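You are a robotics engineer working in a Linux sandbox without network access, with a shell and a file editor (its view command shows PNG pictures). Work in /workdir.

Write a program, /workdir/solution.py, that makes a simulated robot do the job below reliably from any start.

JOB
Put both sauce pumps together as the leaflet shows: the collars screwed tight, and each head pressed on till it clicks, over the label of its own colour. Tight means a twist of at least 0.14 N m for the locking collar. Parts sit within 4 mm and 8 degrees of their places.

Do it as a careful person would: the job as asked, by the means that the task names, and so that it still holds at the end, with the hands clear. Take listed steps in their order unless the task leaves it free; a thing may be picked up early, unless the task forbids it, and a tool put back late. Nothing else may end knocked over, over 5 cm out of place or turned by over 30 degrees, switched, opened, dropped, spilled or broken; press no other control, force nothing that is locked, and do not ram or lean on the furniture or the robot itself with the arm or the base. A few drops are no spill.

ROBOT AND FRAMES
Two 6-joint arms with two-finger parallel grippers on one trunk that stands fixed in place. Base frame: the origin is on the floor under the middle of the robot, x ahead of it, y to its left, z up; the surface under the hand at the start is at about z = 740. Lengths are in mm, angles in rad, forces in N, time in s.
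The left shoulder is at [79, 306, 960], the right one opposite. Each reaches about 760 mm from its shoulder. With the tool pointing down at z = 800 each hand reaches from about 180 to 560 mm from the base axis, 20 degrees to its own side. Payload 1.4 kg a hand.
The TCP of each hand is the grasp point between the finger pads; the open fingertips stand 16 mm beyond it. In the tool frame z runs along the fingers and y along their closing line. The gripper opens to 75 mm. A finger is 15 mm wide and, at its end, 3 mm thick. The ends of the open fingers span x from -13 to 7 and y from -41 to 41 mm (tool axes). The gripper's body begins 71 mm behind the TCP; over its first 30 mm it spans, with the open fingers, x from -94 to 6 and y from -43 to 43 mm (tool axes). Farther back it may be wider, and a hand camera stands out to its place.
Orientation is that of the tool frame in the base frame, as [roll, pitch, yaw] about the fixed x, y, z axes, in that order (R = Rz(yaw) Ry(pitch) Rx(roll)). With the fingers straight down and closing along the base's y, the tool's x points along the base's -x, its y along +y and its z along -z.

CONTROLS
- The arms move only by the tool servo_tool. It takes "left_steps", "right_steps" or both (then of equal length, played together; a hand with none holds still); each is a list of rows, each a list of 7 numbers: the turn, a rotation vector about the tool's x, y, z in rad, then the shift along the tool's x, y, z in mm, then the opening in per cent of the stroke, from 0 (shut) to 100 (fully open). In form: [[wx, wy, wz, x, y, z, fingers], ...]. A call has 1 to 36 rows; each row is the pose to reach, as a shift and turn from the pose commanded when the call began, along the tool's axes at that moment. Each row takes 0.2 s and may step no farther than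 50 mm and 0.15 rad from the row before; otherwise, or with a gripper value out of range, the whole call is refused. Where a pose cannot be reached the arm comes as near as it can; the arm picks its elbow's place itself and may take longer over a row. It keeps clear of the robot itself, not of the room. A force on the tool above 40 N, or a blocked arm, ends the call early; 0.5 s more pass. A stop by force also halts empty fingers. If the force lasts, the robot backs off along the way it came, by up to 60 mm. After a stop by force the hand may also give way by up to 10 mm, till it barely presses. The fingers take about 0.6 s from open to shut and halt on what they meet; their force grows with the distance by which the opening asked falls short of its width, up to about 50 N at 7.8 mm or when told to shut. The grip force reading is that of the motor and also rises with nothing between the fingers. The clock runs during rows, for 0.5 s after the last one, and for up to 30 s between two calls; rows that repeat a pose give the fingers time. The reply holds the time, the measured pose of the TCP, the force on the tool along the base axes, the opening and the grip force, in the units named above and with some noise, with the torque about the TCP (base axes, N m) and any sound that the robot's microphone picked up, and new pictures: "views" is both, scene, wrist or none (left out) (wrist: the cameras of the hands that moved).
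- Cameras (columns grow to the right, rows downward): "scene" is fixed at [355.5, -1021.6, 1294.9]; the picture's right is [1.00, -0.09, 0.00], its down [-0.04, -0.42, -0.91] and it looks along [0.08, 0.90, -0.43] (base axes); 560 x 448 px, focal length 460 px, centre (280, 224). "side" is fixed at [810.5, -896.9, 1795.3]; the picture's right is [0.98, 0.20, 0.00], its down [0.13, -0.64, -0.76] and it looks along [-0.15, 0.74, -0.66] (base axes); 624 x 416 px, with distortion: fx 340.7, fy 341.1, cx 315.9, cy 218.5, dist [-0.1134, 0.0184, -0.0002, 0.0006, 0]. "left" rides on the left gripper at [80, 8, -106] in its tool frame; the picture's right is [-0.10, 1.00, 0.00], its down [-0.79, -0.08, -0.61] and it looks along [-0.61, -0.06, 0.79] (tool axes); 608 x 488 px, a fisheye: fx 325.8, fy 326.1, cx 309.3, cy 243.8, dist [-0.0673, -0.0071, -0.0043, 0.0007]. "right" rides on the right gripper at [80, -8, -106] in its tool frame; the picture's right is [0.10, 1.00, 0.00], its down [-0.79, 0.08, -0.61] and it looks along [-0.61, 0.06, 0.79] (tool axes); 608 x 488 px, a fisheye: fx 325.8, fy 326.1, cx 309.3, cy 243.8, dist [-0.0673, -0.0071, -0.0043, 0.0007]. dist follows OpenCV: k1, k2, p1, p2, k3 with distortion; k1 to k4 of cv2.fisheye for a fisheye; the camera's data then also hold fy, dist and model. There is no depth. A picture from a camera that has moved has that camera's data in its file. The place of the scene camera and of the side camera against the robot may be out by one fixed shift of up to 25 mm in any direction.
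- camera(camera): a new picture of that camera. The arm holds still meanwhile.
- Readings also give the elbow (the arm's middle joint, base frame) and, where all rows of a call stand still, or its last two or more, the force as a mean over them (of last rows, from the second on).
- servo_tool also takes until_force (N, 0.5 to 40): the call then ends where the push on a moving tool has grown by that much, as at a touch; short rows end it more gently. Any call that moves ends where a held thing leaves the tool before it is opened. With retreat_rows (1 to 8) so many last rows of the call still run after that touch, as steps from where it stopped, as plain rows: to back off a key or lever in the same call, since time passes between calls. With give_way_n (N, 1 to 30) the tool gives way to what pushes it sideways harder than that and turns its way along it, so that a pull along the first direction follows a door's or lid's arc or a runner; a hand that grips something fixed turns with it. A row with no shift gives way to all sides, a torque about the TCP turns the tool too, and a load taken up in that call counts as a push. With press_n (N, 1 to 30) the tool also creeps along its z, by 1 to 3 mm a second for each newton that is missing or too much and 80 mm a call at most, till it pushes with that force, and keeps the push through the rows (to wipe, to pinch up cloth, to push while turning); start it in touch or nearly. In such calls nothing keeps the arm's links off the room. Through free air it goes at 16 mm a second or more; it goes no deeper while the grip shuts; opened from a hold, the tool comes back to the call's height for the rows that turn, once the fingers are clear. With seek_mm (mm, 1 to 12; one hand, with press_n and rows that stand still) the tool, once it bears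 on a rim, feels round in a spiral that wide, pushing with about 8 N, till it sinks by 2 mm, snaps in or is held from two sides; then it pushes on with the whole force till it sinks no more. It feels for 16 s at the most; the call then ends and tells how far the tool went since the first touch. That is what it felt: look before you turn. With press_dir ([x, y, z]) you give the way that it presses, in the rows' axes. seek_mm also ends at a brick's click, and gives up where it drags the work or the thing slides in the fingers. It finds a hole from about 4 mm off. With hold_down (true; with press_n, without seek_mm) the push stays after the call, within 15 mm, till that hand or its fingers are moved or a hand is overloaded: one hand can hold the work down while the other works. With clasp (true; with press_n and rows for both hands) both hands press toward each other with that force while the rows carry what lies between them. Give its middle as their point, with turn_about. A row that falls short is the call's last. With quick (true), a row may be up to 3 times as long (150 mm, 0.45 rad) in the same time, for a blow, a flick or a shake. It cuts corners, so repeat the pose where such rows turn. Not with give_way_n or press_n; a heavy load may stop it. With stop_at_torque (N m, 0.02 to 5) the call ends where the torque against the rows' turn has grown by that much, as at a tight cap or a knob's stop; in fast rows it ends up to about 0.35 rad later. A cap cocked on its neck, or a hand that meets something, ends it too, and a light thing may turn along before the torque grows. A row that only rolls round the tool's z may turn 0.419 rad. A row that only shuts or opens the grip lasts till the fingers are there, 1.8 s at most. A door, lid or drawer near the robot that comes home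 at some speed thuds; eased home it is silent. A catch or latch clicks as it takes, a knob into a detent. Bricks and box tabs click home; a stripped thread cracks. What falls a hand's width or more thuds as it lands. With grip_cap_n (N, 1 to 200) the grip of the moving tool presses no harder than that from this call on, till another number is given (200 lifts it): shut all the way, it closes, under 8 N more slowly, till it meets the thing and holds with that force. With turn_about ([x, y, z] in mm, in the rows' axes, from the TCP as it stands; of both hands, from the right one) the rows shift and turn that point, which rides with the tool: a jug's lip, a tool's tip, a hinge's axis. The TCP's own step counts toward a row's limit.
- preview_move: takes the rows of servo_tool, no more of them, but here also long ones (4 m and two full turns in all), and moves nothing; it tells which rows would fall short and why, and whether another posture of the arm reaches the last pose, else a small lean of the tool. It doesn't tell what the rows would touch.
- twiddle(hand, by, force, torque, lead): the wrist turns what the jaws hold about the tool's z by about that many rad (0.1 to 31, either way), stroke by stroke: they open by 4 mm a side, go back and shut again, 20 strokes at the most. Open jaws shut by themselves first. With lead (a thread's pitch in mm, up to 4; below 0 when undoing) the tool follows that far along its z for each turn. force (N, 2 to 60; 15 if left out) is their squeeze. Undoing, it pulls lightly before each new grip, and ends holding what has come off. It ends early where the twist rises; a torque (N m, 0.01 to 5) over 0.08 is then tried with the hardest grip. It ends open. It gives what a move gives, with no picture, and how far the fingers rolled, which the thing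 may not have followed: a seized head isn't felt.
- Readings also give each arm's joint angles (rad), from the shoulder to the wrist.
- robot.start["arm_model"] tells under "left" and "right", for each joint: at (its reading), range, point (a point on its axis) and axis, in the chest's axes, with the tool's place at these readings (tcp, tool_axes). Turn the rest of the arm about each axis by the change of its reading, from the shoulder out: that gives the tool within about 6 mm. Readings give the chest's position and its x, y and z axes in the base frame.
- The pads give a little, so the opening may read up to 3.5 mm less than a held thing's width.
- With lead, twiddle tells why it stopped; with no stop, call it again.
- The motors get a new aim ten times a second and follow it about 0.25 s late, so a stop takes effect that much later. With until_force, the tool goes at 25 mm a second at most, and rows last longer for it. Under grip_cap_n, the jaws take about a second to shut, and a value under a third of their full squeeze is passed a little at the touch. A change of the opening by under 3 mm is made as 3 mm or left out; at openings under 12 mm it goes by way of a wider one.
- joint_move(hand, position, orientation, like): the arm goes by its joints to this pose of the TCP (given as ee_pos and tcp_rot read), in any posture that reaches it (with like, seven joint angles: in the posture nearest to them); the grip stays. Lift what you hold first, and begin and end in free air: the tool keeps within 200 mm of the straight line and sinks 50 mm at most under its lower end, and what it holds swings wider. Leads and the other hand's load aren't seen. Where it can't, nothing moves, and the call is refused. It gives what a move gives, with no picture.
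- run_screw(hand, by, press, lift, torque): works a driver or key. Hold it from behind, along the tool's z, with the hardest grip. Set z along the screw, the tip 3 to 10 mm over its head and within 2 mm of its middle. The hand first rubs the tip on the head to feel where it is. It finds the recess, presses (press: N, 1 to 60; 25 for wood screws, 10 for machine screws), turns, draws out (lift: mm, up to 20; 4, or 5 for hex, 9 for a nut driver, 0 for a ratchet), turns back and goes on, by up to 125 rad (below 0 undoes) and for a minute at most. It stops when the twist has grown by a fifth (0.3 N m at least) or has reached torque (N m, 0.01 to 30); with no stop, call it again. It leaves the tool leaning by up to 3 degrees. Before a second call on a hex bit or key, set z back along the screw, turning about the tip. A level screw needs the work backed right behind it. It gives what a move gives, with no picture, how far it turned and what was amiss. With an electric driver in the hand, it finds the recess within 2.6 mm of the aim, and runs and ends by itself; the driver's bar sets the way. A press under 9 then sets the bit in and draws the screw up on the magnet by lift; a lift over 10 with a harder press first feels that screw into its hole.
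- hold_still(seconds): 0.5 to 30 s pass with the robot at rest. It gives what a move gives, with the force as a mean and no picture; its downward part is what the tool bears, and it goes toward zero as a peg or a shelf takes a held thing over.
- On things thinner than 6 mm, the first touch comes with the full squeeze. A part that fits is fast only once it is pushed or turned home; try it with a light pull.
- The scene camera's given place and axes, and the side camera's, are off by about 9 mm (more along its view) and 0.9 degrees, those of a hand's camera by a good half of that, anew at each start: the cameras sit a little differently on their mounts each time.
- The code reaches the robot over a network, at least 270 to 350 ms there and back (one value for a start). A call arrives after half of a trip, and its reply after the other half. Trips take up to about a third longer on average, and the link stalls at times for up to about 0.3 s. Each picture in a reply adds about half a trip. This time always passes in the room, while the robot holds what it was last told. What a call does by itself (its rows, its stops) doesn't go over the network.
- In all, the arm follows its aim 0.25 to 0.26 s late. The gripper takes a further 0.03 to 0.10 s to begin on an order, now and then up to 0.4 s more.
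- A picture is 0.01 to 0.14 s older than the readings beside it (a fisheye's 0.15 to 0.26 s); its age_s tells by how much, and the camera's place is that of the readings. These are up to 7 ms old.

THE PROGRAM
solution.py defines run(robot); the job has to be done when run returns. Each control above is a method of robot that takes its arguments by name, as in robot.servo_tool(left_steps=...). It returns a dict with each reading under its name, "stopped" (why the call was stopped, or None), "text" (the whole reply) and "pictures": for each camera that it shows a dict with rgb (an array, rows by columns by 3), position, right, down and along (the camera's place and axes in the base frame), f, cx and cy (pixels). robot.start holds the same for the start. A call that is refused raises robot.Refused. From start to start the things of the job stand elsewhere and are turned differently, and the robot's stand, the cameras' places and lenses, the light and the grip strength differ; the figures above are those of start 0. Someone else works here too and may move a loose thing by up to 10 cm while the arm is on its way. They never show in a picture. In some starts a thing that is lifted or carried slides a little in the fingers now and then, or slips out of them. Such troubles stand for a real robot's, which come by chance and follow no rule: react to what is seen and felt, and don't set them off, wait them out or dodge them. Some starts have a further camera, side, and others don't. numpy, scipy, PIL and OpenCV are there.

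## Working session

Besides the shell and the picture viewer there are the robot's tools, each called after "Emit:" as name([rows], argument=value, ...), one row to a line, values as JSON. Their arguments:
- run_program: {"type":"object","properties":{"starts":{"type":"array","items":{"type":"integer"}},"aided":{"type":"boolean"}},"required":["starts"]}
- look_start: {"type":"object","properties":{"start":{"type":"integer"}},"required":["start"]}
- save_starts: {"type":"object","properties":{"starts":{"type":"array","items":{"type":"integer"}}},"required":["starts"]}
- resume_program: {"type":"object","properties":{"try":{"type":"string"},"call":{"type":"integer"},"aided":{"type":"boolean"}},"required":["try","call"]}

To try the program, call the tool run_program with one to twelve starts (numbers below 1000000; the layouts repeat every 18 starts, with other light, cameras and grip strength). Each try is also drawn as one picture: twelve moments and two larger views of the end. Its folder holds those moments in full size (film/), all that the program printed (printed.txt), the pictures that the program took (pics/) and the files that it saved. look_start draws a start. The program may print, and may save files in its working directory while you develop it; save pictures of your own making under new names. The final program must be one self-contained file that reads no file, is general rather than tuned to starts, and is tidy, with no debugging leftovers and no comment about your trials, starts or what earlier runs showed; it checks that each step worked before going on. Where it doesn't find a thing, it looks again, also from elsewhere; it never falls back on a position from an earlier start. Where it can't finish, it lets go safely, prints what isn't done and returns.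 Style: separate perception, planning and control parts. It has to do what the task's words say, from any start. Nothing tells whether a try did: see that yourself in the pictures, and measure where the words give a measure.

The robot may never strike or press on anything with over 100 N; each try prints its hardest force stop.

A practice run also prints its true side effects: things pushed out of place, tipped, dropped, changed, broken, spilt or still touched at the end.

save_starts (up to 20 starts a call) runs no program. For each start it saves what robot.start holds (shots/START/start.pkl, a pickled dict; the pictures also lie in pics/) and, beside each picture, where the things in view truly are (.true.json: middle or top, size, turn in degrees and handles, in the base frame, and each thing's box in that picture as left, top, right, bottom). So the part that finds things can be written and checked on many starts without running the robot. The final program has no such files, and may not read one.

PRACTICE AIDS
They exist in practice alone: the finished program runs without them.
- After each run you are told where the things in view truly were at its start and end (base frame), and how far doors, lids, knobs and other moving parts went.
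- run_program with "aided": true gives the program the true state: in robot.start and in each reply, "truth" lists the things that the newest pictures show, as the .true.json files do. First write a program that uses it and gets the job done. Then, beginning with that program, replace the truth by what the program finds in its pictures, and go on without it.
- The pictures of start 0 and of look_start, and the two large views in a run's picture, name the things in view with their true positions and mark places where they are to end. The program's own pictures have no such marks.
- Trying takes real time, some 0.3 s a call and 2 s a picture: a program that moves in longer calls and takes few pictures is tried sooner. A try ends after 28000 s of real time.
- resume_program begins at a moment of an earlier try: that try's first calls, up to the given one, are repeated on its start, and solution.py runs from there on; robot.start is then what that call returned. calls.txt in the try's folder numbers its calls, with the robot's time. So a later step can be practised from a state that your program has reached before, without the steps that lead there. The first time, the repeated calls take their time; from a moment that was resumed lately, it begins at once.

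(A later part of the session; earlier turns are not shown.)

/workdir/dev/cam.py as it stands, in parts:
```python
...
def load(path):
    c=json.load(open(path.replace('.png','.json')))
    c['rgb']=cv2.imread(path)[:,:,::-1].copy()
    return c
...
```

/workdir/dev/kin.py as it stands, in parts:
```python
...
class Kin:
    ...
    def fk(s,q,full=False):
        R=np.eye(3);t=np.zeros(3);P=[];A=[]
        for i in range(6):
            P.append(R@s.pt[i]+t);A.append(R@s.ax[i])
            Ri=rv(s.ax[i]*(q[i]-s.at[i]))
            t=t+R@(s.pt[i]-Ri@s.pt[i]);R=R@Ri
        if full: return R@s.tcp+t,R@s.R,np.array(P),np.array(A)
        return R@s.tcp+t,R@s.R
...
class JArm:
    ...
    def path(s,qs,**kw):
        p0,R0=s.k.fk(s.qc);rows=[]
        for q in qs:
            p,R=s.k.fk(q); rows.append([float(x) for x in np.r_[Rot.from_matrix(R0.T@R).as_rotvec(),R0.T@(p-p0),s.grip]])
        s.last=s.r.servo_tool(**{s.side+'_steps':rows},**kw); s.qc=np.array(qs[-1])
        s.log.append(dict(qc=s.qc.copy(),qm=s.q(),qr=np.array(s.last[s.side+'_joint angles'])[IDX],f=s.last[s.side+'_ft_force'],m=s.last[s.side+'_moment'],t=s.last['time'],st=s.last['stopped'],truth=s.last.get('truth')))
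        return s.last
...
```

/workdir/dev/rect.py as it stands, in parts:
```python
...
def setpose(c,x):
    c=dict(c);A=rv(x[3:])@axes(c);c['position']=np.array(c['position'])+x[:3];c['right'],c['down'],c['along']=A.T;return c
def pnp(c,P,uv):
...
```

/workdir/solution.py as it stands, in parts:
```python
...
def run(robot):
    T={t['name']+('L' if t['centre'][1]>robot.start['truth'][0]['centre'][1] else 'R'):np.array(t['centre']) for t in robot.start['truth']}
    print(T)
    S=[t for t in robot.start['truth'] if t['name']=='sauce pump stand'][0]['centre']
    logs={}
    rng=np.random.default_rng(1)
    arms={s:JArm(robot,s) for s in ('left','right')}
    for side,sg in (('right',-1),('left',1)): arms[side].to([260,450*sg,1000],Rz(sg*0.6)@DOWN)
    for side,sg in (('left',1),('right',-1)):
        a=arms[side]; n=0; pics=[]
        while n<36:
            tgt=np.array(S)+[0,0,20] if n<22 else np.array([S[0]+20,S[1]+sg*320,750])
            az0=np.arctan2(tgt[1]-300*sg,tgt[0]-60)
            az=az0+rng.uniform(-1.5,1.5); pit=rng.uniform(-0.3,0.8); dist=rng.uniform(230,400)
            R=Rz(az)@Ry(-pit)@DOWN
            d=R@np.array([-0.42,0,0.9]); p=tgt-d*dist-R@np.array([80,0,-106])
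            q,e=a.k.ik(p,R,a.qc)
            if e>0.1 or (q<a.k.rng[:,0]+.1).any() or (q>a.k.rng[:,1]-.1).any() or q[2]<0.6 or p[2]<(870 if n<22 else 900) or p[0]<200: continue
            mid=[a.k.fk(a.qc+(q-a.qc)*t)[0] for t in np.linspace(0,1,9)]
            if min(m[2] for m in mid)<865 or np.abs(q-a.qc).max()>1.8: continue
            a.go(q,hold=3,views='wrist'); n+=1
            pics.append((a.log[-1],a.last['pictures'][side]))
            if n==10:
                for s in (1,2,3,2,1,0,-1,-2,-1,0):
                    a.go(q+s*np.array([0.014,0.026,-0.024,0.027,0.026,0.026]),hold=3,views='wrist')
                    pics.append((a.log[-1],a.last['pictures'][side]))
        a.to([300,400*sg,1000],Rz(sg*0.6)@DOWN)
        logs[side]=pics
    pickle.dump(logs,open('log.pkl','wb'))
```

View /workdir/v/a.jpg

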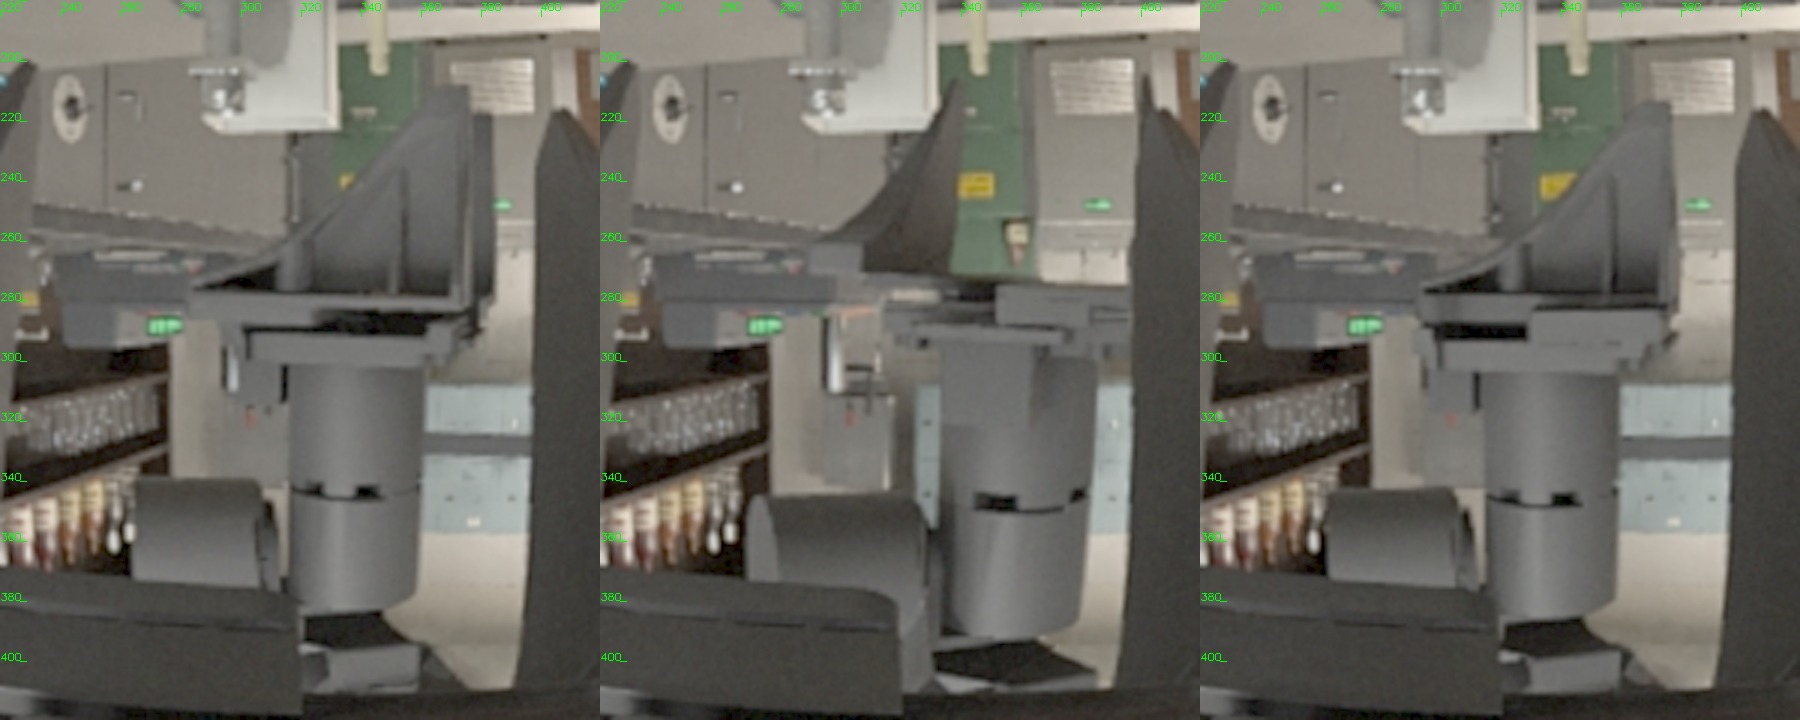

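```bash
cd /workdir; mkdir -p src; cat > src/a_geometry.py <<'E'
import cv2
import numpy as np
from scipy import ndimage
from scipy.linalg import block_diag
from scipy.spatial import ConvexHull

# ======================================================================
# Geometry (mm, rad; poses are 4 x 4 matrices)
# ======================================================================

EX, EY, EZ = np.eye(3)
FINGERS_DOWN = np.diag([-1.0, 1.0, -1.0])


def unit(v):
    v = np.asarray(v, float)
    return v / (np.linalg.norm(v, axis=-1, keepdims=True) + 1e-12)


def wrap(angle, period=2 * np.pi):
    return (angle + period / 2) % period - period / 2


def rotation(vector):
    return cv2.Rodrigues(np.asarray(vector, float))[0]


def rotation_vector(matrix):
    axis = np.array([matrix[2, 1] - matrix[1, 2], matrix[0, 2] - matrix[2, 0], matrix[1, 0] - matrix[0, 1]]) / 2
    sine, cosine = np.linalg.norm(axis), (np.trace(matrix) - 1) / 2
    if cosine < -0.99:
        return cv2.Rodrigues(np.ascontiguousarray(matrix))[0].ravel()
    return axis * (np.arctan2(sine, cosine) / sine if sine > 1e-9 else 1.0)


def pose(position=(0, 0, 0), turn=None):
    result = np.eye(4)
    result[:3, 3] = position
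    if turn is not None:
        result[:3, :3] = turn
    return result


def upright(x, y, z, yaw=0.0):
    return pose((x, y, z), rotation(EZ * yaw))


def inverse(p):
    return pose(-p[:3, :3].T @ p[:3, 3], p[:3, :3].T)


def apply(p, points):
    return np.asarray(points, float) @ p[:3, :3].T + p[:3, 3]


def nudged(p, twist):
    """The pose shifted by twist[:3] and turned about its own origin by twist[3:]."""
    return pose(p[:3, 3] + twist[:3], rotation(twist[3:]) @ p[:3, :3])


def difference(p, reference):
    """The twist that nudges reference to p."""
    return np.r_[p[:3, 3] - reference[:3, 3], rotation_vector(p[:3, :3] @ reference[:3, :3].T)]


def shifted(p, shift):
    return pose(p[:3, 3] + shift, p[:3, :3])


def yaw_of(p):
    return np.arctan2(p[1, 0] - p[0, 1], p[0, 0] + p[1, 1])


def tilt_of(p):
    return np.arccos(np.clip(p[2, 2], -1, 1))


def cross_matrix(v):
    return np.array([[0, -v[2], v[1]], [v[2], 0, -v[0]], [-v[1], v[0], 0]])


class Solid:
    """A convex body, as the half-spaces round some points."""

    def __init__(self, points):
        self.points = np.asarray(points, float)
        self.planes = np.unique(ConvexHull(self.points).equations.round(5), axis=0)
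        self.middle = (self.points.min(0) + self.points.max(0)) / 2
        self.radius = np.linalg.norm(self.points - self.middle, axis=1).max()

    def distance(self, points):
        """A lower bound of the distance to each point, negative inside."""
        return (points @ self.planes[:, :3].T + self.planes[:, 3]).max(-1)

    def hides(self, eye, points, margin):
        """Whether the body, grown by margin, stands between the eye and each point."""
        sight = points - eye
        to_middle = self.middle - eye
        along = np.clip(sight @ to_middle / (sight * sight).sum(1), 0, 1)
        near = np.linalg.norm(along[:, None] * sight - to_middle, axis=1) < self.radius + abs(margin)
        hidden = np.zeros(len(points), bool)
        if near.any():
            start = self.planes[:, :3] @ eye + self.planes[:, 3] - margin
            rate = sight[near] @ self.planes[:, :3].T + 1e-9
            crossing = -start / rate
            enter = np.where(rate < 0, crossing, 0).max(1)
            leave = np.where(rate > 0, crossing, 1).min(1)
            hidden[near] = enter < np.minimum(leave, 1)
        return hidden


def block(low, high):
    return Solid([(x, y, z) for x in (low[0], high[0]) for y in (low[1], high[1]) for z in (low[2], high[2])])


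def drum(radius, bottom, top, frame=np.eye(4), top_radius=None):
    angles = np.arange(16) * np.pi / 8
    rings = ((radius, bottom), (top_radius or radius, top))
    return Solid(apply(frame, [(r * np.cos(a), r * np.sin(a), z) for r, z in rings for a in angles]))
E
cat > src/b_shapes.py <<'E'


# ======================================================================
# Perception: what the things look like
# ======================================================================

ANY, DARK, LIGHT, RED, YELLOW, CREAM, WIRE = range(7)


def rounded_rectangle(half_x, half_y, radius=0.0, middle=(0, 0)):
    """Corner points, anticlockwise."""
    corners = []
    for k, (sx, sy) in enumerate(((1, 1), (-1, 1), (-1, -1), (1, -1))):
        for a in (k + np.linspace(0, 1, 4 if radius > 6 else 2 if radius else 1)) * np.pi / 2:
            corners.append((sx * (half_x - radius) + radius * np.cos(a), sy * (half_y - radius) + radius * np.sin(a)))
    return np.array(corners) + middle


class Shape:
    """The edges that a thing shows and the solids with which it hides others; origin at its foot.

    An edge point is a row of: place, tangent, the normals of the two faces that meet there,
    the way out of the thing, the contrast to expect (cue), and the length that it stands for.
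    """

    def __init__(self, spacing=2.5):
        self.spacing = spacing
        self.rows = []
        self.cones = []
        self.solids = []

    def edge(self, start, end, face, other_face, cue, out=None):
        start, end = np.asarray(start, float), np.asarray(end, float)
        length = np.linalg.norm(end - start)
        count = max(1, round(length / self.spacing))
        out = unit(np.add(face, other_face)) if out is None else out
        for k in range(count):
            place = start + (end - start) * (k + 0.5) / count
            self.rows.append(np.r_[place, (end - start) / length, face, other_face, out, cue, length / count])

    def rim(self, outline, z, cue, face=EZ, hole=False, painted=False):
        """A level edge round an outline."""
        for a, b in zip(outline, np.roll(outline, -1, 0)):
            side = unit([b[1] - a[1], a[0] - b[0], 0]) * (-1 if hole else 1)
            self.edge((*a, z), (*b, z), face, 0 * side if painted else side, cue, side if painted else None)

    def prism(self, outline, bottom, top, cue, foot=True):
        self.rim(outline, top, cue)
        if foot:
            self.rim(outline, bottom, cue, -EZ)
        sides = [unit([b[1] - a[1], a[0] - b[0], 0]) for a, b in zip(outline, np.roll(outline, -1, 0))]
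        for k, corner in enumerate(outline):
            self.edge((*corner, bottom), (*corner, top), sides[k - 1], sides[k], cue)
        self.solids.append(Solid([(*c, z) for c in outline for z in (bottom, top)]))

    def ring(self, radius, z, cue, face=(0, 1), other_face=(1, 0), frame=np.eye(4)):
        """A circular edge; the faces' normals are given as (outward, upward)."""
        count = max(16, round(2 * np.pi * radius / self.spacing * 1.3))
        for a in np.arange(count) * 2 * np.pi / count:
            radial = frame[:3, :3] @ (np.cos(a), np.sin(a), 0)
            first, second = (f[0] * radial + f[1] * frame[:3, 2] for f in (face, other_face))
            self.rows.append(np.r_[frame[:3, 3] + radius * radial + z * frame[:3, 2], np.cross(frame[:3, 2], radial),
                                   first, second, unit(first + second), cue, 2 * np.pi * radius / count])

    def turned(self, radius, bottom, top, cue, top_radius=None, frame=np.eye(4), ends=(True, True)):
        """A cylinder or cone."""
        top_radius = top_radius or radius
        wall = unit([top - bottom, radius - top_radius])
        self.cones.append((frame, radius, top_radius, bottom, top, wall, cue))
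        self.solids.append(drum(radius, bottom, top, frame, top_radius))
        if ends[0]:
            self.ring(radius, bottom, cue, (0, -1), wall, frame)
        if ends[1]:
            self.ring(top_radius, top, cue, (0, 1), wall, frame)

    def seen_from(self, eye):
        """Place, tangent, way out, cue and length of the edge points that face the eye."""
        if isinstance(self.rows, list):
            self.rows = np.array(self.rows).reshape(-1, 17)
        sight = unit(eye - self.rows[:, :3])
        first, second = (sight * self.rows[:, 6:9]).sum(1), (sight * self.rows[:, 9:12]).sum(1)
        rows = self.rows[:, [0, 1, 2, 3, 4, 5, 12, 13, 14, 15, 16]]
        crease = (first > 0) & (second > 0)
        rows[crease & (rows[:, 9] != WIRE), 9] = ANY
        rows[crease, 10] *= 0.5
        parts = [rows[(np.maximum(first, second) > 0.03) & ~(crease & (np.minimum(first, second) < 0.2))]]
        for frame, radius, top_radius, bottom, top, wall, cue in self.cones:
            x, y, z = apply(inverse(frame), eye)
            cosine = (radius - wall[1] / wall[0] * (z - bottom)) / (np.hypot(x, y) + 1e-9)
            if abs(cosine) > 0.95:
                continue
            count = max(1, round((top - bottom) / self.spacing))
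            for a in np.arctan2(y, x) + np.arccos(cosine) * np.array([1, -1]):
                radial = np.array([np.cos(a), np.sin(a), 0])
                start, end = apply(frame, [radius * radial + bottom * EZ, top_radius * radial + top * EZ])
                places = start + np.outer((np.arange(count) + 0.5) / count, end - start)
                rest = np.r_[unit(end - start), frame[:3, :3] @ radial, cue, (top - bottom) / count]
                parts.append(np.c_[places, np.tile(rest, (count, 1))])
        return np.vstack(parts)
E
cat > dev/models.py <<'E'
DIM=dict(bay_x=52.3,bay_hx=30.4,bay_hy=44.5,lab_hx=42.5,lab_y=-55.3,lab_hy=7.0,lab_x=52.3,
 flab_z=27,flab_hz=16,flab_hx=42.5,
 tray_hx=132.5,tray_hy=162.5,tray_r=16,tray_z=8,cup_r=13,cup_z=18,bcup_r=17,
 jar_hx=29,jar_hy=43,jar_r=3,jar_wall=2.2,jar_z=105,
 lid_hx=29,lid_hy=43,lid_z0=10,lid_z1=15,lid_z2=21,lid_hole=14,rib_y=21.5,rib_hy=2.2,rib_hx=18,plug_hx=26,plug_hy=40,
 bar_r=13,fl_z0=82,fl_z1=88,fl_h=18,neck_r=13.5,bore_r=10.5,bar_z=110,
 pis_r=9.5,pis_z0=22,rod_r=6.2,rod_z=76,stub_r=4.6,pis_z=88,
 col_r=18.5,col_z=16,col_hole=7,
 head_r=15,head_z0=24,head_z=28,head_r1=11,sp_z=18,sp_r=4,sp_len=50,sp_tip=57,sp_tipz=9,spr_r=8,spr_z0=1,spr_z1=59)
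def models(d):
    M={}
    s=Shape(5); s.prism(rounded_rectangle(105,65),0,50,ANY,foot=False)
    for sg,cue in ((-1,YELLOW),(1,RED)):
        s.rim(rounded_rectangle(d['bay_hx'],d['bay_hy'],0,(sg*d['bay_x'],0)),50,ANY,hole=True)
        s.spacing=2.5
        s.rim(rounded_rectangle(d['lab_hx'],d['lab_hy'],0,(sg*d['lab_x'],d['lab_y'])),50.2,cue,painted=True)
        o=rounded_rectangle(d['flab_hx'],d['flab_hz'],0,(sg*d['lab_x'],d['flab_z']))
        for a,b in zip(o,np.roll(o,-1,0)):
            s.edge((a[0],-65.2,a[1]),(b[0],-65.2,b[1]),-EY,0*EY,cue,unit([b[1]-a[1],0,a[0]-b[0]]))
        s.spacing=5
    M['stand']=s
    for sg,nm in ((1,'trayL'),(-1,'trayR')):
        s=Shape(6); s.rim(rounded_rectangle(d['tray_hx'],d['tray_hy'],d['tray_r']),d['tray_z'],DARK)
        s.spacing=2.5
        for x,y,r in ((12,5,d['cup_r']),(85,60,d['cup_r']),(12,100,d['bcup_r'])):
            s.turned(r,4,d['cup_z'],ANY,frame=pose((sg*x,y,0)),ends=(False,True))
        M[nm]=s
    s=Shape(4); s.prism(rounded_rectangle(d['jar_hx'],d['jar_hy'],d['jar_r']),0,d['jar_z'],ANY)
    s.rim(rounded_rectangle(d['jar_hx']-d['jar_wall'],d['jar_hy']-d['jar_wall']),d['jar_z'],LIGHT,hole=True); M['jar']=s
    s=Shape(3); s.prism(rounded_rectangle(d['lid_hx'],d['lid_hy']),d['lid_z0'],d['lid_z1'],DARK)
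    s.prism(rounded_rectangle(d['plug_hx'],d['plug_hy']),0,d['lid_z0'],DARK)
    s.ring(d['lid_hole'],d['lid_z1'],ANY,(0,1),(-1,0))
    for sg in (1,-1): s.prism(rounded_rectangle(d['rib_hx'],d['rib_hy'],0,(0,sg*d['rib_y'])),d['lid_z1'],d['lid_z2'],ANY,foot=False)
    M['lid']=s
    s=Shape(2.5); s.turned(d['bar_r'],0,d['fl_z0'],ANY,ends=(True,False)); s.prism(rounded_rectangle(d['fl_h'],d['fl_h']),d['fl_z0'],d['fl_z1'],ANY)
    s.turned(d['neck_r'],d['fl_z1'],d['bar_z'],ANY,ends=(False,True)); s.ring(d['bore_r'],d['bar_z'],ANY,(0,1),(-1,0)); M['barrel']=s
    s=Shape(2); s.turned(d['pis_r'],0,d['pis_z0'],CREAM); s.turned(d['rod_r'],d['pis_z0'],d['rod_z'],CREAM,ends=(False,True)); s.turned(d['stub_r'],d['rod_z'],d['pis_z'],CREAM,ends=(False,True)); M['piston']=s
    s=Shape(2); s.turned(d['col_r'],0,d['col_z'],DARK); s.ring(d['col_hole'],d['col_z'],ANY,(0,1),(-1,0)); M['collar']=s
    for nm,cue in (('red',RED),('yellow',YELLOW)):
        s=Shape(2); s.turned(d['head_r'],0,d['head_z0'],cue,ends=(True,False)); s.ring(d['head_r'],d['head_z0'],cue,unit([1,1]),(1,0)); s.turned(d['head_r'],d['head_z0'],d['head_z'],cue,d['head_r1'],ends=(False,True))
        s.turned(d['sp_r'],15,d['sp_len'],cue,frame=pose((0,0,d['sp_z']),rotation(EX*np.pi/2)),ends=(False,False))
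        a=np.array([0,-d['sp_len'],d['sp_z']]);b=np.array([0,-d['sp_tip'],d['sp_tipz']]);u=unit(b-a)
        s.turned(d['sp_r'],2,np.linalg.norm(b-a),cue,frame=pose(a,np.array([EX,np.cross(u,EX),u]).T),ends=(False,True))
        M[nm]=s
    s=Shape(2)
    for z in (d['spr_z0'],d['spr_z1']): s.ring(d['spr_r'],z,WIRE,(0,1),(0,-1))
    M['spring']=s
    return M
E
cat > src/c_view.py <<'E'


# ======================================================================
# Perception: pictures and the edges in them
# ======================================================================

BRIGHTNESS = np.full(3, 1 / 3)
# By cue: the mix of log colours that rises on the way out of the thing, and the slope of a clear edge.
CUE_MIX = np.array([BRIGHTNESS, BRIGHTNESS, -BRIGHTNESS, (-1, 0.6, 0.4), (-0.5, -0.5, 1), (-0.5, -0.5, 1), BRIGHTNESS])
CUE_SLOPE = np.array([0.04, 0.05, 0.04, 0.06, 0.06, 0.025, 0.08])
PROFILE_STEP = 0.5


class View:
    """A picture of a hand camera, with the readings that go with it."""

    def __init__(self, picture, side, joints, openings):
        self.side, self.joints, self.openings = side, joints, openings
        self.rgb = np.asarray(picture["rgb"])
        self.focal = np.array([picture["f"], picture.get("fy", picture["f"])])
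        self.centre = np.array([picture["cx"], picture["cy"]])
        self.distortion = np.asarray(picture["dist"], float)
        self.log = np.log(self.rgb.astype(np.float32) + 25)
        self.camera = pose(picture["position"], np.array([picture[k] for k in ("right", "down", "along")]).T)
        self.maps = {}

    def _stretch(self, angle):
        square = angle * angle
        k = self.distortion
        return 1 + square * (k[0] + square * (k[1] + square * (k[2] + square * k[3])))

    def project(self, points):
        local = (np.asarray(points, float) - self.camera[:3, 3]) @ self.camera[:3, :3]
        off = np.hypot(local[..., 0], local[..., 1]) + 1e-9
        angle = np.minimum(np.arctan2(off, local[..., 2]), 1.4)
        return self.centre + self.focal * local[..., :2] * (angle * self._stretch(angle) / off)[..., None]

    def rays(self, pixels):
        flat = (np.asarray(pixels, float) - self.centre) / self.focal
        off = np.linalg.norm(flat, axis=-1) + 1e-9
        angle = off
        for _ in range(8):
            angle = np.minimum(off / self._stretch(angle), 1.4)
        local = np.concatenate([flat * (np.sin(angle) / off)[..., None], np.cos(angle)[..., None]], -1)
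        return local @ self.camera[:3, :3].T

    def on_level(self, pixels, z):
        """Where the pixels' rays meet the level plane at z."""
        rays = self.rays(pixels)
        return self.camera[:3, 3] + rays * ((z - self.camera[2, 3]) / np.minimum(rays[..., 2:], -0.02))

    def in_frame(self, pixels, border=4):
        size = np.array(self.rgb.shape[1::-1])
        inside = ((pixels > border) & (pixels < size - 1 - border)).all(-1)
        return inside & (np.linalg.norm((pixels - self.centre) / self.focal, axis=-1) < 0.93)

    def pixel_rates(self, points):
        """How each point's pixel moves with the point: n x 2 x 3."""
        return np.stack([self.project(points + d / 2) - self.project(points - d / 2) for d in np.eye(3)], -1)

    def sample(self, image, pixels):
        grid = pixels.astype(np.float32)
        return cv2.remap(image, grid[..., 0], grid[..., 1], cv2.INTER_LINEAR, borderMode=cv2.BORDER_REPLICATE)

    def edge_profiles(self, pixels, normals, cues, reach):
        """The edge strength (1: clear) along each normal, from -reach to reach pixels."""
        pad = 6
        count = int(np.ceil(reach / PROFILE_STEP))
        steps = np.arange(-count - pad, count + pad + 1) * PROFILE_STEP
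        line = pixels[:, None] + normals[:, None] * steps[:, None]
        along = (normals[:, ::-1] * (1, -1))[:, None]
        colours = sum(self.sample(self.log, line + along * k) for k in (-1.2, 0, 1.2)) / 3
        slope = ndimage.gaussian_filter1d(colours, 1.4, axis=1, order=1) / PROFILE_STEP
        bend = ndimage.gaussian_filter1d(colours, 2.0, axis=1, order=2, truncate=6) / PROFILE_STEP ** 2
        signed = np.maximum(np.einsum("nkc,nc->nk", slope, CUE_MIX[cues]), 0)
        energy = np.sqrt((slope ** 2 + 2.5 * bend ** 2).mean(-1))
        strength = np.where(((cues == ANY) | (cues == WIRE))[:, None], energy, signed) / CUE_SLOPE[cues][:, None]
        return steps[pad:-pad], strength[:, pad:-pad]

    def edge_map(self, cue, spread):
        """Edge strength (0 to 1) for sixteen ways of the normal, spread by some pixels."""
        if (cue, spread) not in self.maps:
            level = cv2.GaussianBlur(self.log @ CUE_MIX[cue].astype(np.float32), (0, 0), 0.8)
            self.maps[cue, spread] = oriented_edges(level, cue, spread)
        return self.maps[cue, spread]


def oriented_edges(level, cue, spread):
    dx, dy = (cv2.Sobel(level, cv2.CV_32F, *order) / 8 for order in ((1, 0), (0, 1)))
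    size = np.hypot(dx, dy) + 1e-6
    strength = size ** 2 / (size ** 2 + np.float32(0.6 * CUE_SLOPE[cue]) ** 2)
    disc = cv2.getStructuringElement(cv2.MORPH_ELLIPSE, (2 * spread + 1, 2 * spread + 1))
    maps = []
    for k in range(8 if cue in (ANY, WIRE) else 16):
        agreement = (dx * float(np.cos(k * np.pi / 8)) + dy * float(np.sin(k * np.pi / 8))) / size
        agreement = np.abs(agreement) if cue in (ANY, WIRE) else agreement
        oriented = strength * np.maximum(5 * agreement - 4, 0)
        maps.append(cv2.GaussianBlur(cv2.dilate(oriented, disc), (0, 0), 0.5 + spread / 2))
    return np.array(maps * (16 // len(maps)))


def finger_solid():
    """One finger in tool axes, with its pad at y = 0."""
    sections = ((16, -9, 3), (0, -19, 8), (-60, -72, 33), (-72, -72, 35))
    return Solid([(x, y, z) for z, back, thick in sections for x in (back, 7) for y in (0, thick)])


FINGER = finger_solid()
PALM = (block((-96, -76, -96), (9, 76, -58)), drum(32, -215, -96, pose((-44, 0, 0))))


def hand_solids(tool, opening):
    """The gripper's solids, each with its pose."""
    mirror = np.diag([1.0, -1.0, 1.0, 1.0])
    pad = pose((0, opening / 2, 0))
    return [(FINGER, tool @ pad), (FINGER, tool @ mirror @ pad)] + [(solid, tool) for solid in PALM]
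E
cat > dev/lib.py <<'E'
import sys,pickle,json,glob,time
sys.path.insert(0,'/workdir/dev')
for f in ('a_geometry','b_shapes','c_view'): exec(open(f'/workdir/src/{f}.py').read())
exec(open('/workdir/dev/models.py').read())
from plot import plot,grid
from kin import Kin
np.set_printoptions(precision=2,suppress=True,linewidth=170)
NM={'sauce pump stand':'stand','sauce jar':'jar','jar lid':'lid','pump barrel':'barrel','pump spring':'spring','pump piston':'piston','locking collar':'collar','yellow pump head':'yellow','red pump head':'red','left sauce pump tray':'trayL','right sauce pump tray':'trayR'}
def truth_poses(things):
    out=[]
    for t in things:
        if t['name'] not in NM: continue
        p=upright(*t['centre'][:2],t['foot_top_z'][0],np.radians(t['yaw']))
        if NM[t['name']] in('red','yellow'): p=p@pose((0,22,0))
        out.append((NM[t['name']],p))
    return out
def start_truth(s):
    seen={}
    for f in sorted(glob.glob(f'/workdir/shots/{s%18}/pics/*.true.json')):
        for t in json.load(open(f))['things']: seen[(t['name'],tuple(t['centre']))]=t
    out=truth_poses(seen.values())
    sy=[p for n,p in out if n=='stand'][0][1,3]
    for nm,sg in (('trayL',1),('trayR',-1)):
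        if nm not in [n for n,p in out]:
            pi=[p for n,p in out if n=='piston' and (p[1,3]-sy)*sg>0][0]
            out.append((nm,pi@pose((-12*sg,-5,-4))))
    return out
def samples(v,bodies,M,tool,opening):
    eye=v.camera[:3,3]; rows=[];own=[]
    for i,(n,p) in enumerate(bodies):
        r=M[n].seen_from(apply(inverse(p),eye))
        r=np.c_[apply(p,r[:,:3]),r[:,3:6]@p[:3,:3].T,r[:,6:9]@p[:3,:3].T,r[:,9:]]
        rows.append(r);own+=[i]*len(r)
    r=np.vstack(rows);own=np.array(own)
    ok=v.in_frame(v.project(r[:,:3]));r=r[ok];own=own[ok]
    hid=np.zeros(len(r),bool)
    for i,(n,p) in enumerate(bodies):
        for s in M[n].solids:
            ip=inverse(p); hid|=s.hides(apply(ip,eye),apply(ip,r[:,:3]),-0.4)
    for s,p in hand_solids(tool,opening):
        ip=np.linalg.inv(p); hid|=s.hides(apply(ip,eye),apply(ip,r[:,:3]),3)
    r=r[~hid];own=own[~hid]
    uv=v.project(r[:,:3]);J=v.pixel_rates(r[:,:3])
    t=np.einsum('nij,nj->ni',J,r[:,3:6]);n=unit(t[:,::-1]*(1,-1));n*=np.sign((np.einsum('nij,nj->ni',J,r[:,6:9])*n).sum(1)+1e-9)[:,None]
    w=np.minimum(1,np.linalg.norm(t,axis=1)*r[:,10]/5)
    return dict(P=r[:,:3],uv=uv,J=J,n=n,cue=r[:,9].astype(int),w=w,own=own)
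def draw(v,S,sc=2,box=None,off=None,gamma=0.7):
    im=(255*(v.rgb[:,:,::-1]/255.)**gamma).astype(np.uint8)
    box=box or (0,0,608,488)
    im=cv2.resize(im[box[1]:box[3],box[0]:box[2]],None,fx=sc,fy=sc,interpolation=cv2.INTER_CUBIC)
    for u in S['uv']:
        cv2.circle(im,tuple((((u-box[:2]+.5)*sc-.5)*8).astype(int)),8 if sc>2 else 5,(0,255,0),-1,cv2.LINE_AA,3)
    return im
def camJ(v,S):
    d=S['P']-v.camera[:3,3]
    return -np.concatenate([S['J'],np.cross(d[:,None],S['J'])],-1)
def coarse(v,S,J,cov,rng,levels=(8,4,2,1),N=1500):
    k=rng.permutation(len(S['uv']))[:350]
    uv=S['uv'][k];J=J[k];cue=S['cue'][k];w=S['w'][k]*np.where(cue==ANY,1,2);b=np.round(np.arctan2(S['n'][k,1],S['n'][k,0])/np.pi*8).astype(int)%16
    L=np.linalg.cholesky(cov);J=J@L;n=J.shape[-1]
    X=rng.normal(size=(N*3,n))
    for sp in levels:
      for it in range(2):
        U=np.rint(uv+np.einsum('nij,mj->mni',J,X)).astype(int);U[...,0]=U[...,0].clip(0,607);U[...,1]=U[...,1].clip(0,487)
        sc=np.zeros(len(X))
        for c in np.unique(cue):
            m=cue==c; sc+=v.edge_map(c,sp)[b[m],U[:,m,1],U[:,m,0]]@w[m]
        sc=sc/w.sum()-0.002*(X**2).sum(1)
        top=X[np.argsort(-sc)[:30]]
        H=np.einsum('nij,nik->jk',J,J)/len(J)*n/(sp*0.9)**2+np.eye(n)*4
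        X=top[rng.integers(0,30,N)]+rng.normal(size=(N,n))@np.linalg.cholesky(np.linalg.inv(H)).T; X[:30]=top
    return L@top[0],sc.max()
def match(v,S,reach):
    st,pr=v.edge_profiles(S['uv'],S['n'],S['cue'],reach+1)
    pk=(pr[:,1:-1]>=pr[:,:-2])&(pr[:,1:-1]>pr[:,2:])
    sc=pk*np.sqrt(pr[:,1:-1])*np.exp(-0.5*(st[1:-1]/(reach*0.6))**2)
    k=sc.argmax(1)+1;i=np.arange(len(k));a,b,c=pr[i,k-1],pr[i,k],pr[i,k+1]
    off=st[k]+PROFILE_STEP*np.clip(0.5*(a-c)/(a-2*b+c-1e-9),-1,1)
    return off,(sc.max(1)>0)*b*b/(b*b+0.5)
def fine(v,bodies,M,tool_rel,opening,reaches=(4,3,2,2,1.5),prior=(20,20,20,.1,.1,.1)):
    for r in reaches:
        S=samples(v,bodies,M,v.camera@tool_rel,opening); off,w=match(v,S,r)
        A=np.einsum('ni,nij->nj',S['n'],camJ(v,S));x=np.zeros(6)
        for it in range(4):
            ww=w*S['w']/(1+((off-A@x)/(r*0.3))**2)
            H=A.T@(A*ww[:,None]);x=np.linalg.solve(H+np.diag(1/np.square(prior)),A.T@(ww*off))
        v.camera=nudged(v.camera,x)
    S['off']=off-A@x;S['ww']=ww;S['H']=H
    return S,ww.sum()/S['w'].sum()
def ortho(p):
    u,s,vt=np.linalg.svd(p[:3,:3]);return pose(p[:3,3],u@vt)
E
cat > dev/t1.py <<'E'
exec(open('/workdir/dev/lib.py').read())
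M=models(DIM);rng=np.random.default_rng(0)
st=0
L=pickle.load(open(f'runs/008_start{st}/log.pkl','rb'));B=start_truth(st)
d0=pickle.load(open(f'shots/{st}/start.pkl','rb'))
ims=[]
for side in ('left',):
  K=Kin(d0['arm_model'][side])
  for l,pic in L[side][::5][:9]:
    v=View(pic,side,l['qm'],75);v.camera=ortho(v.camera);p,R=K.fk(l['qm']);rel=inverse(v.camera)@pose(p,R);c0=v.camera
    t=time.time()
    for lv,s in (((10,6,3),1),((4,2,1),.3)):
        S=samples(v,B,M,v.camera@rel,75)
        x,sc=coarse(v,S,camJ(v,S),np.diag(np.square([10,10,10,.05,.05,.05]))*s*s,rng,lv);v.camera=nudged(v.camera,x)
    S,q=fine(v,B,M,rel,75);x=difference(v.camera,c0)
    print(x[:3],np.degrees(x[3:]),round(sc,2),round(q,2),round(time.time()-t,1));ims.append(draw(v,S,1))
cv2.imwrite('v/a.jpg',grid(ims,3),[1,92])
E
python3 dev/t1.py
```

```text
[ 2.58  1.   -3.34] [-2.19  1.49  1.38] 0.76 0.35 2.4
[-1.37 -1.63 -4.92] [-2.02  1.82  1.03] 0.75 0.34 1.6
[ -9.56   6.22 -10.65] [-2.49  0.22  1.96] 0.8 0.36 1.2
[-9.91  2.7  -9.15] [-1.45  0.23  1.59] 0.8 0.39 1.3
[-5.88  1.93 -6.25] [-1.41  0.58  1.36] 0.77 0.4 1.2
[ -7.35   5.38 -11.91] [-3.    0.68  1.84] 0.79 0.39 2.0
[-0.6   0.18 -2.96] [-2.03  2.12  0.59] 0.75 0.32 1.6
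[ -6.73   0.61 -10.98] [-2.29 -1.47  2.12] 0.8 0.34 1.8
[ 4.12  0.62 -5.13] [-2.81 -0.73  1.08] 0.79 0.39 2.2
```

View /workdir/v/a.jpg

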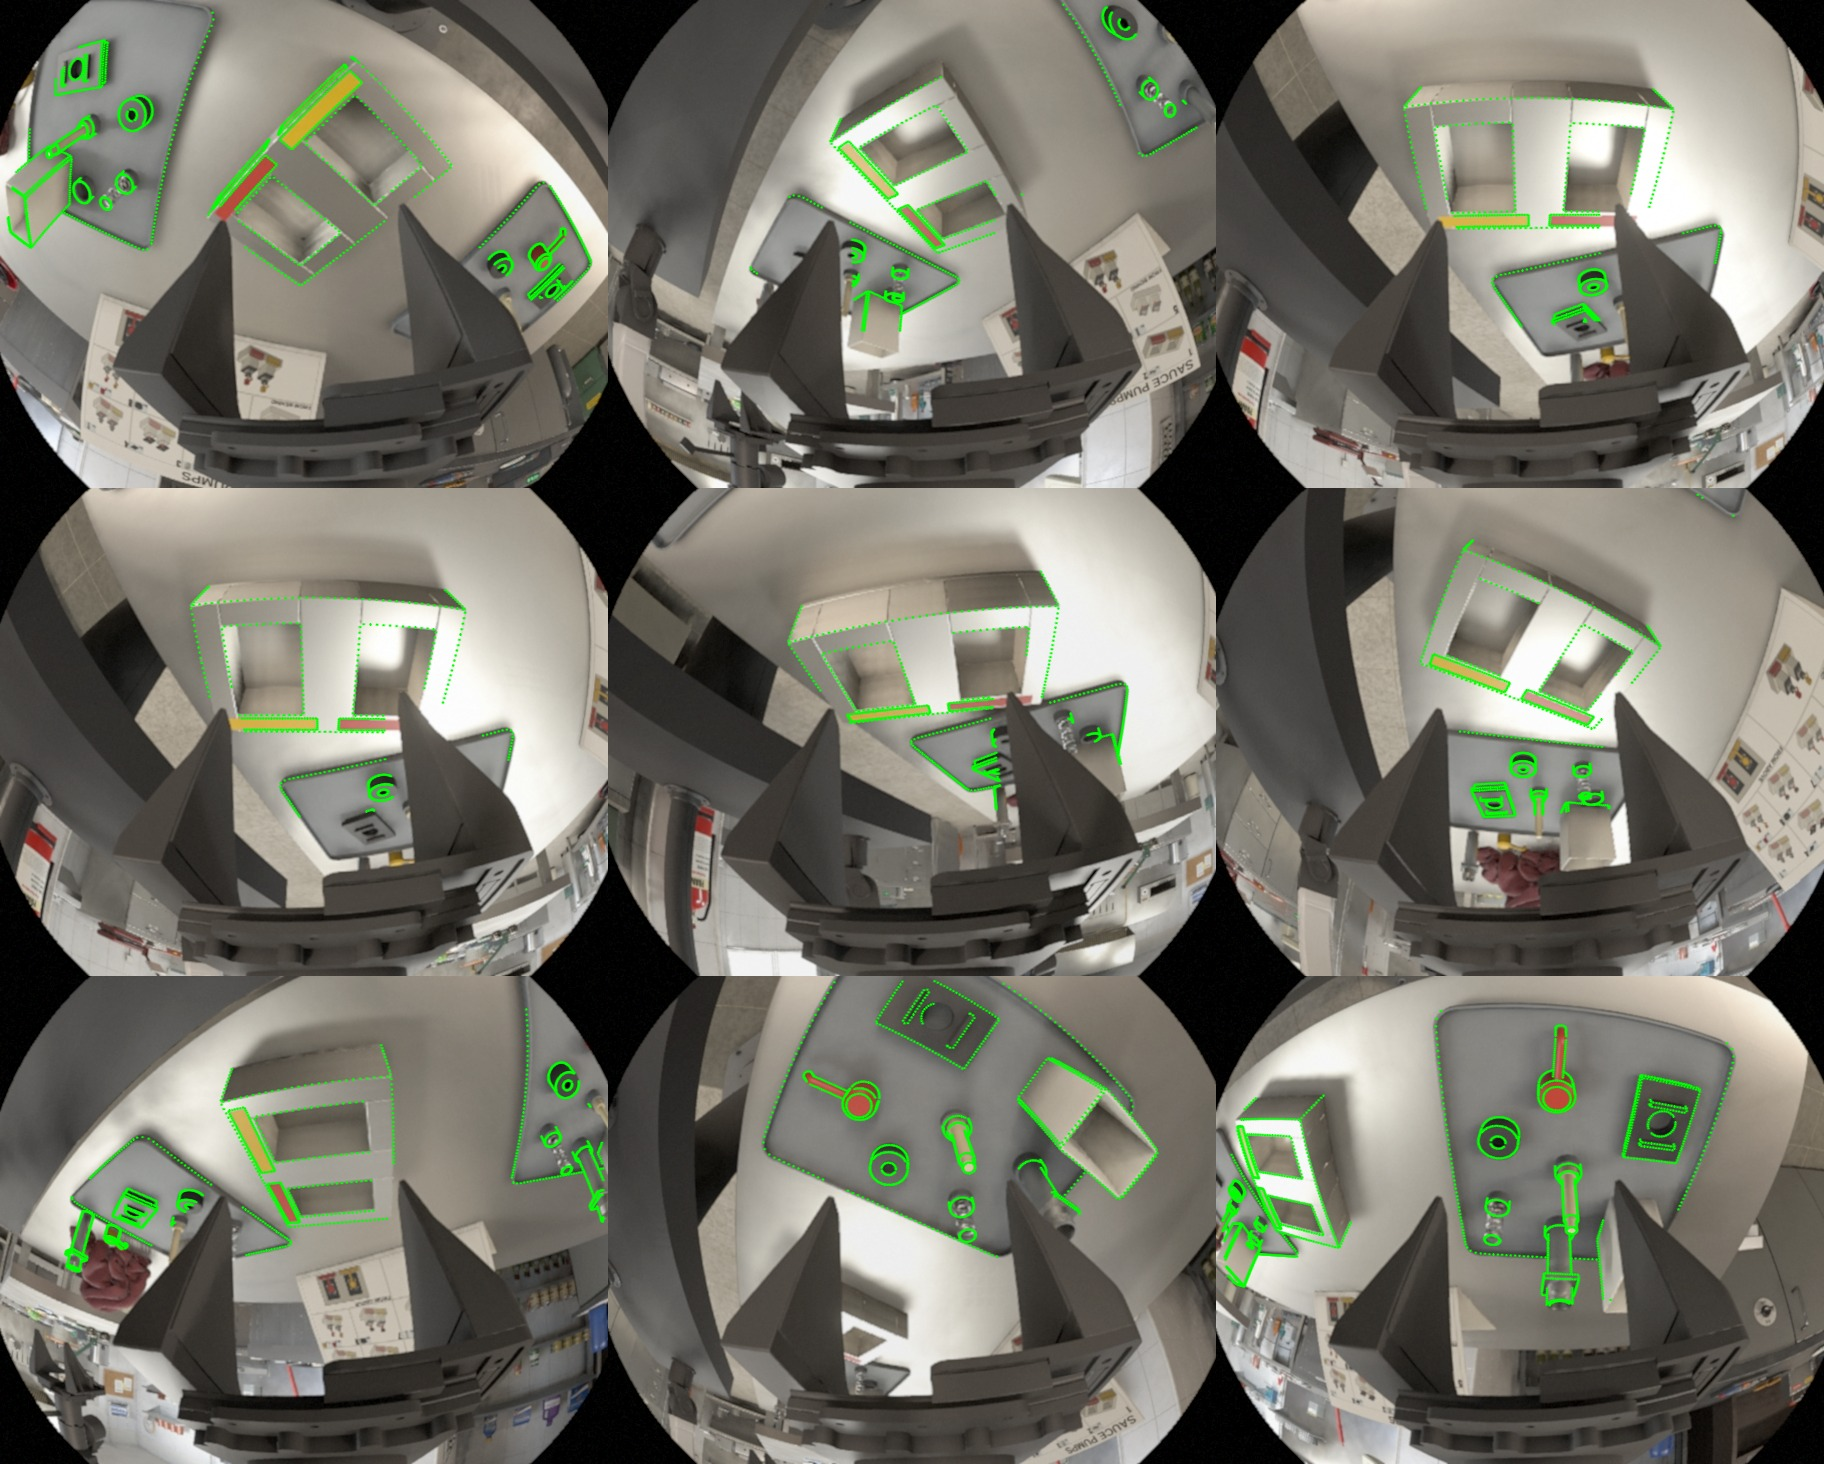

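```bash
cd /workdir; cat > dev/t2.py <<'E'
exec(open('/workdir/dev/lib.py').read())
from kin import rpy
M=models(DIM);rng=np.random.default_rng(0)
out=[]
def job(st,side,l,pic,B,K):
    v=View(pic,side,l['qm'],75);v.camera=ortho(v.camera);p,R=K.fk(l['qm']);rel=inverse(v.camera)@pose(p,R);c0=v.camera
    best=None
    for tr in range(3):
        v.camera=c0
        for lv,s in (((10,6,3),1),((4,2,1),.3)):
            S=samples(v,B,M,v.camera@rel,75)
            x,sc=coarse(v,S,camJ(v,S),np.diag(np.square([10,10,10,.05,.05,.05]))*s*s,rng,lv,N=700);v.camera=nudged(v.camera,x)
        S,q=fine(v,B,M,rel,75)
        if best is None or q>best[0]: best=(q,v.camera)
        if q>0.32: break
    out.append(dict(st=st,side=side,l=l,pic=pic,cam=best[1],c0=c0,rel=rel,q=best[0]))
part=int(sys.argv[1])
for st in (0,4,15):
  L=pickle.load(open(f'runs/008_start{st}/log.pkl','rb'));B=start_truth(st)
  d0=pickle.load(open(f'shots/{st}/start.pkl','rb'))
  side=('left','right')[part]
  K=Kin(d0['arm_model'][side])
  for l,pic in L[side]: l['truth']=None; job(st,side,l,pic,B,K)
  if st==0:
    from cam import load
    logs=pickle.load(open('runs/007_start0/log.pkl','rb'))[part]
    for f in sorted(glob.glob(f'runs/007_start0/pics/*{side}.png'))[1:]:
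        if int(f.split('/')[-1][:3])>88: continue
        pic=load(f); cp=np.array(pic['position'])
        l=min(logs,key=lambda l:np.linalg.norm(apply(pose(*K.fk(l['qm'])),[80,8-16*part,-106])-cp)); l['truth']=None;l['close']=1
        job(st,side,l,pic,B,K)
pickle.dump(out,open(f'dev/views{part}.pkl','wb'));print(np.array([o['q'] for o in out]))
E
export OMP_NUM_THREADS=1 OPENBLAS_NUM_THREADS=1; time (python3 dev/t2.py 0 & python3 dev/t2.py 1; wait)
```

```text
[0.35 0.29 0.38 0.33 0.36 0.34 0.41 0.35 0.42 0.34 0.36 0.41 0.39 0.4  0.39 0.38 0.36 0.34 0.33 0.34 0.4  0.37 0.38 0.32 0.36 0.39 0.3  0.39 0.29 0.37 0.32 0.36 0.39
 0.44 0.37 0.34 0.34 0.39 0.31 0.33 0.39 0.44 0.38 0.36 0.4  0.38 0.41 0.37 0.36 0.26 0.31 0.34 0.3  0.28 0.32 0.33 0.36 0.38 0.35 0.35 0.37 0.37 0.4  0.38 0.36 0.36
 0.38 0.39 0.4  0.4  0.39 0.4  0.39 0.39 0.4  0.4  0.39 0.39 0.4  0.43 0.42 0.52 0.46 0.38 0.48 0.39 0.39 0.36 0.35 0.38 0.46 0.41 0.41 0.37 0.4  0.38 0.33 0.39 0.44
 0.38 0.37 0.37 0.37 0.37 0.37 0.41 0.35 0.36 0.31 0.45 0.34 0.35 0.44 0.42 0.43 0.4  0.4  0.42 0.41 0.42 0.4  0.41 0.41 0.41 0.43 0.45 0.42 0.35 0.47 0.45 0.34 0.41
 0.37 0.41 0.46 0.44 0.46 0.33 0.44 0.39 0.47 0.44 0.37 0.47 0.42 0.36 0.4  0.38 0.37 0.42 0.35]
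[0.36 0.33 0.56 0.39 0.45 0.35 0.33 0.53 0.47 0.49 0.48 0.48 0.47 0.47 0.48 0.5  0.49 0.47 0.48 0.48 0.5  0.45 0.53 0.34 0.33 0.33 0.39 0.32 0.54 0.45 0.47 0.56 0.35
 0.41 0.45 0.41 0.44 0.4  0.35 0.45 0.4  0.38 0.43 0.39 0.41 0.43 0.34 0.34 0.33 0.36 0.43 0.55 0.39 0.55 0.59 0.39 0.45 0.48 0.43 0.35 0.47 0.52 0.52 0.38 0.4  0.38
 0.4  0.4  0.4  0.41 0.39 0.4  0.42 0.41 0.4  0.43 0.38 0.44 0.46 0.44 0.49 0.44 0.46 0.45 0.47 0.39 0.36 0.34 0.4  0.36 0.31 0.4  0.39 0.42 0.39 0.36 0.38 0.37 0.34
 0.35 0.36 0.36 0.39 0.31 0.33 0.3  0.3  0.4  0.3  0.29 0.35 0.34 0.38 0.34 0.34 0.33 0.35 0.35 0.32 0.33 0.33 0.27 0.32 0.29 0.31 0.3  0.3  0.33 0.37 0.29 0.38 0.38
 0.33 0.29 0.34 0.3  0.36 0.28 0.34 0.31 0.36 0.34 0.3  0.32 0.3  0.36 0.32]
real	4m19.764s
user	7m44.492s
sys	0m38.103s
```

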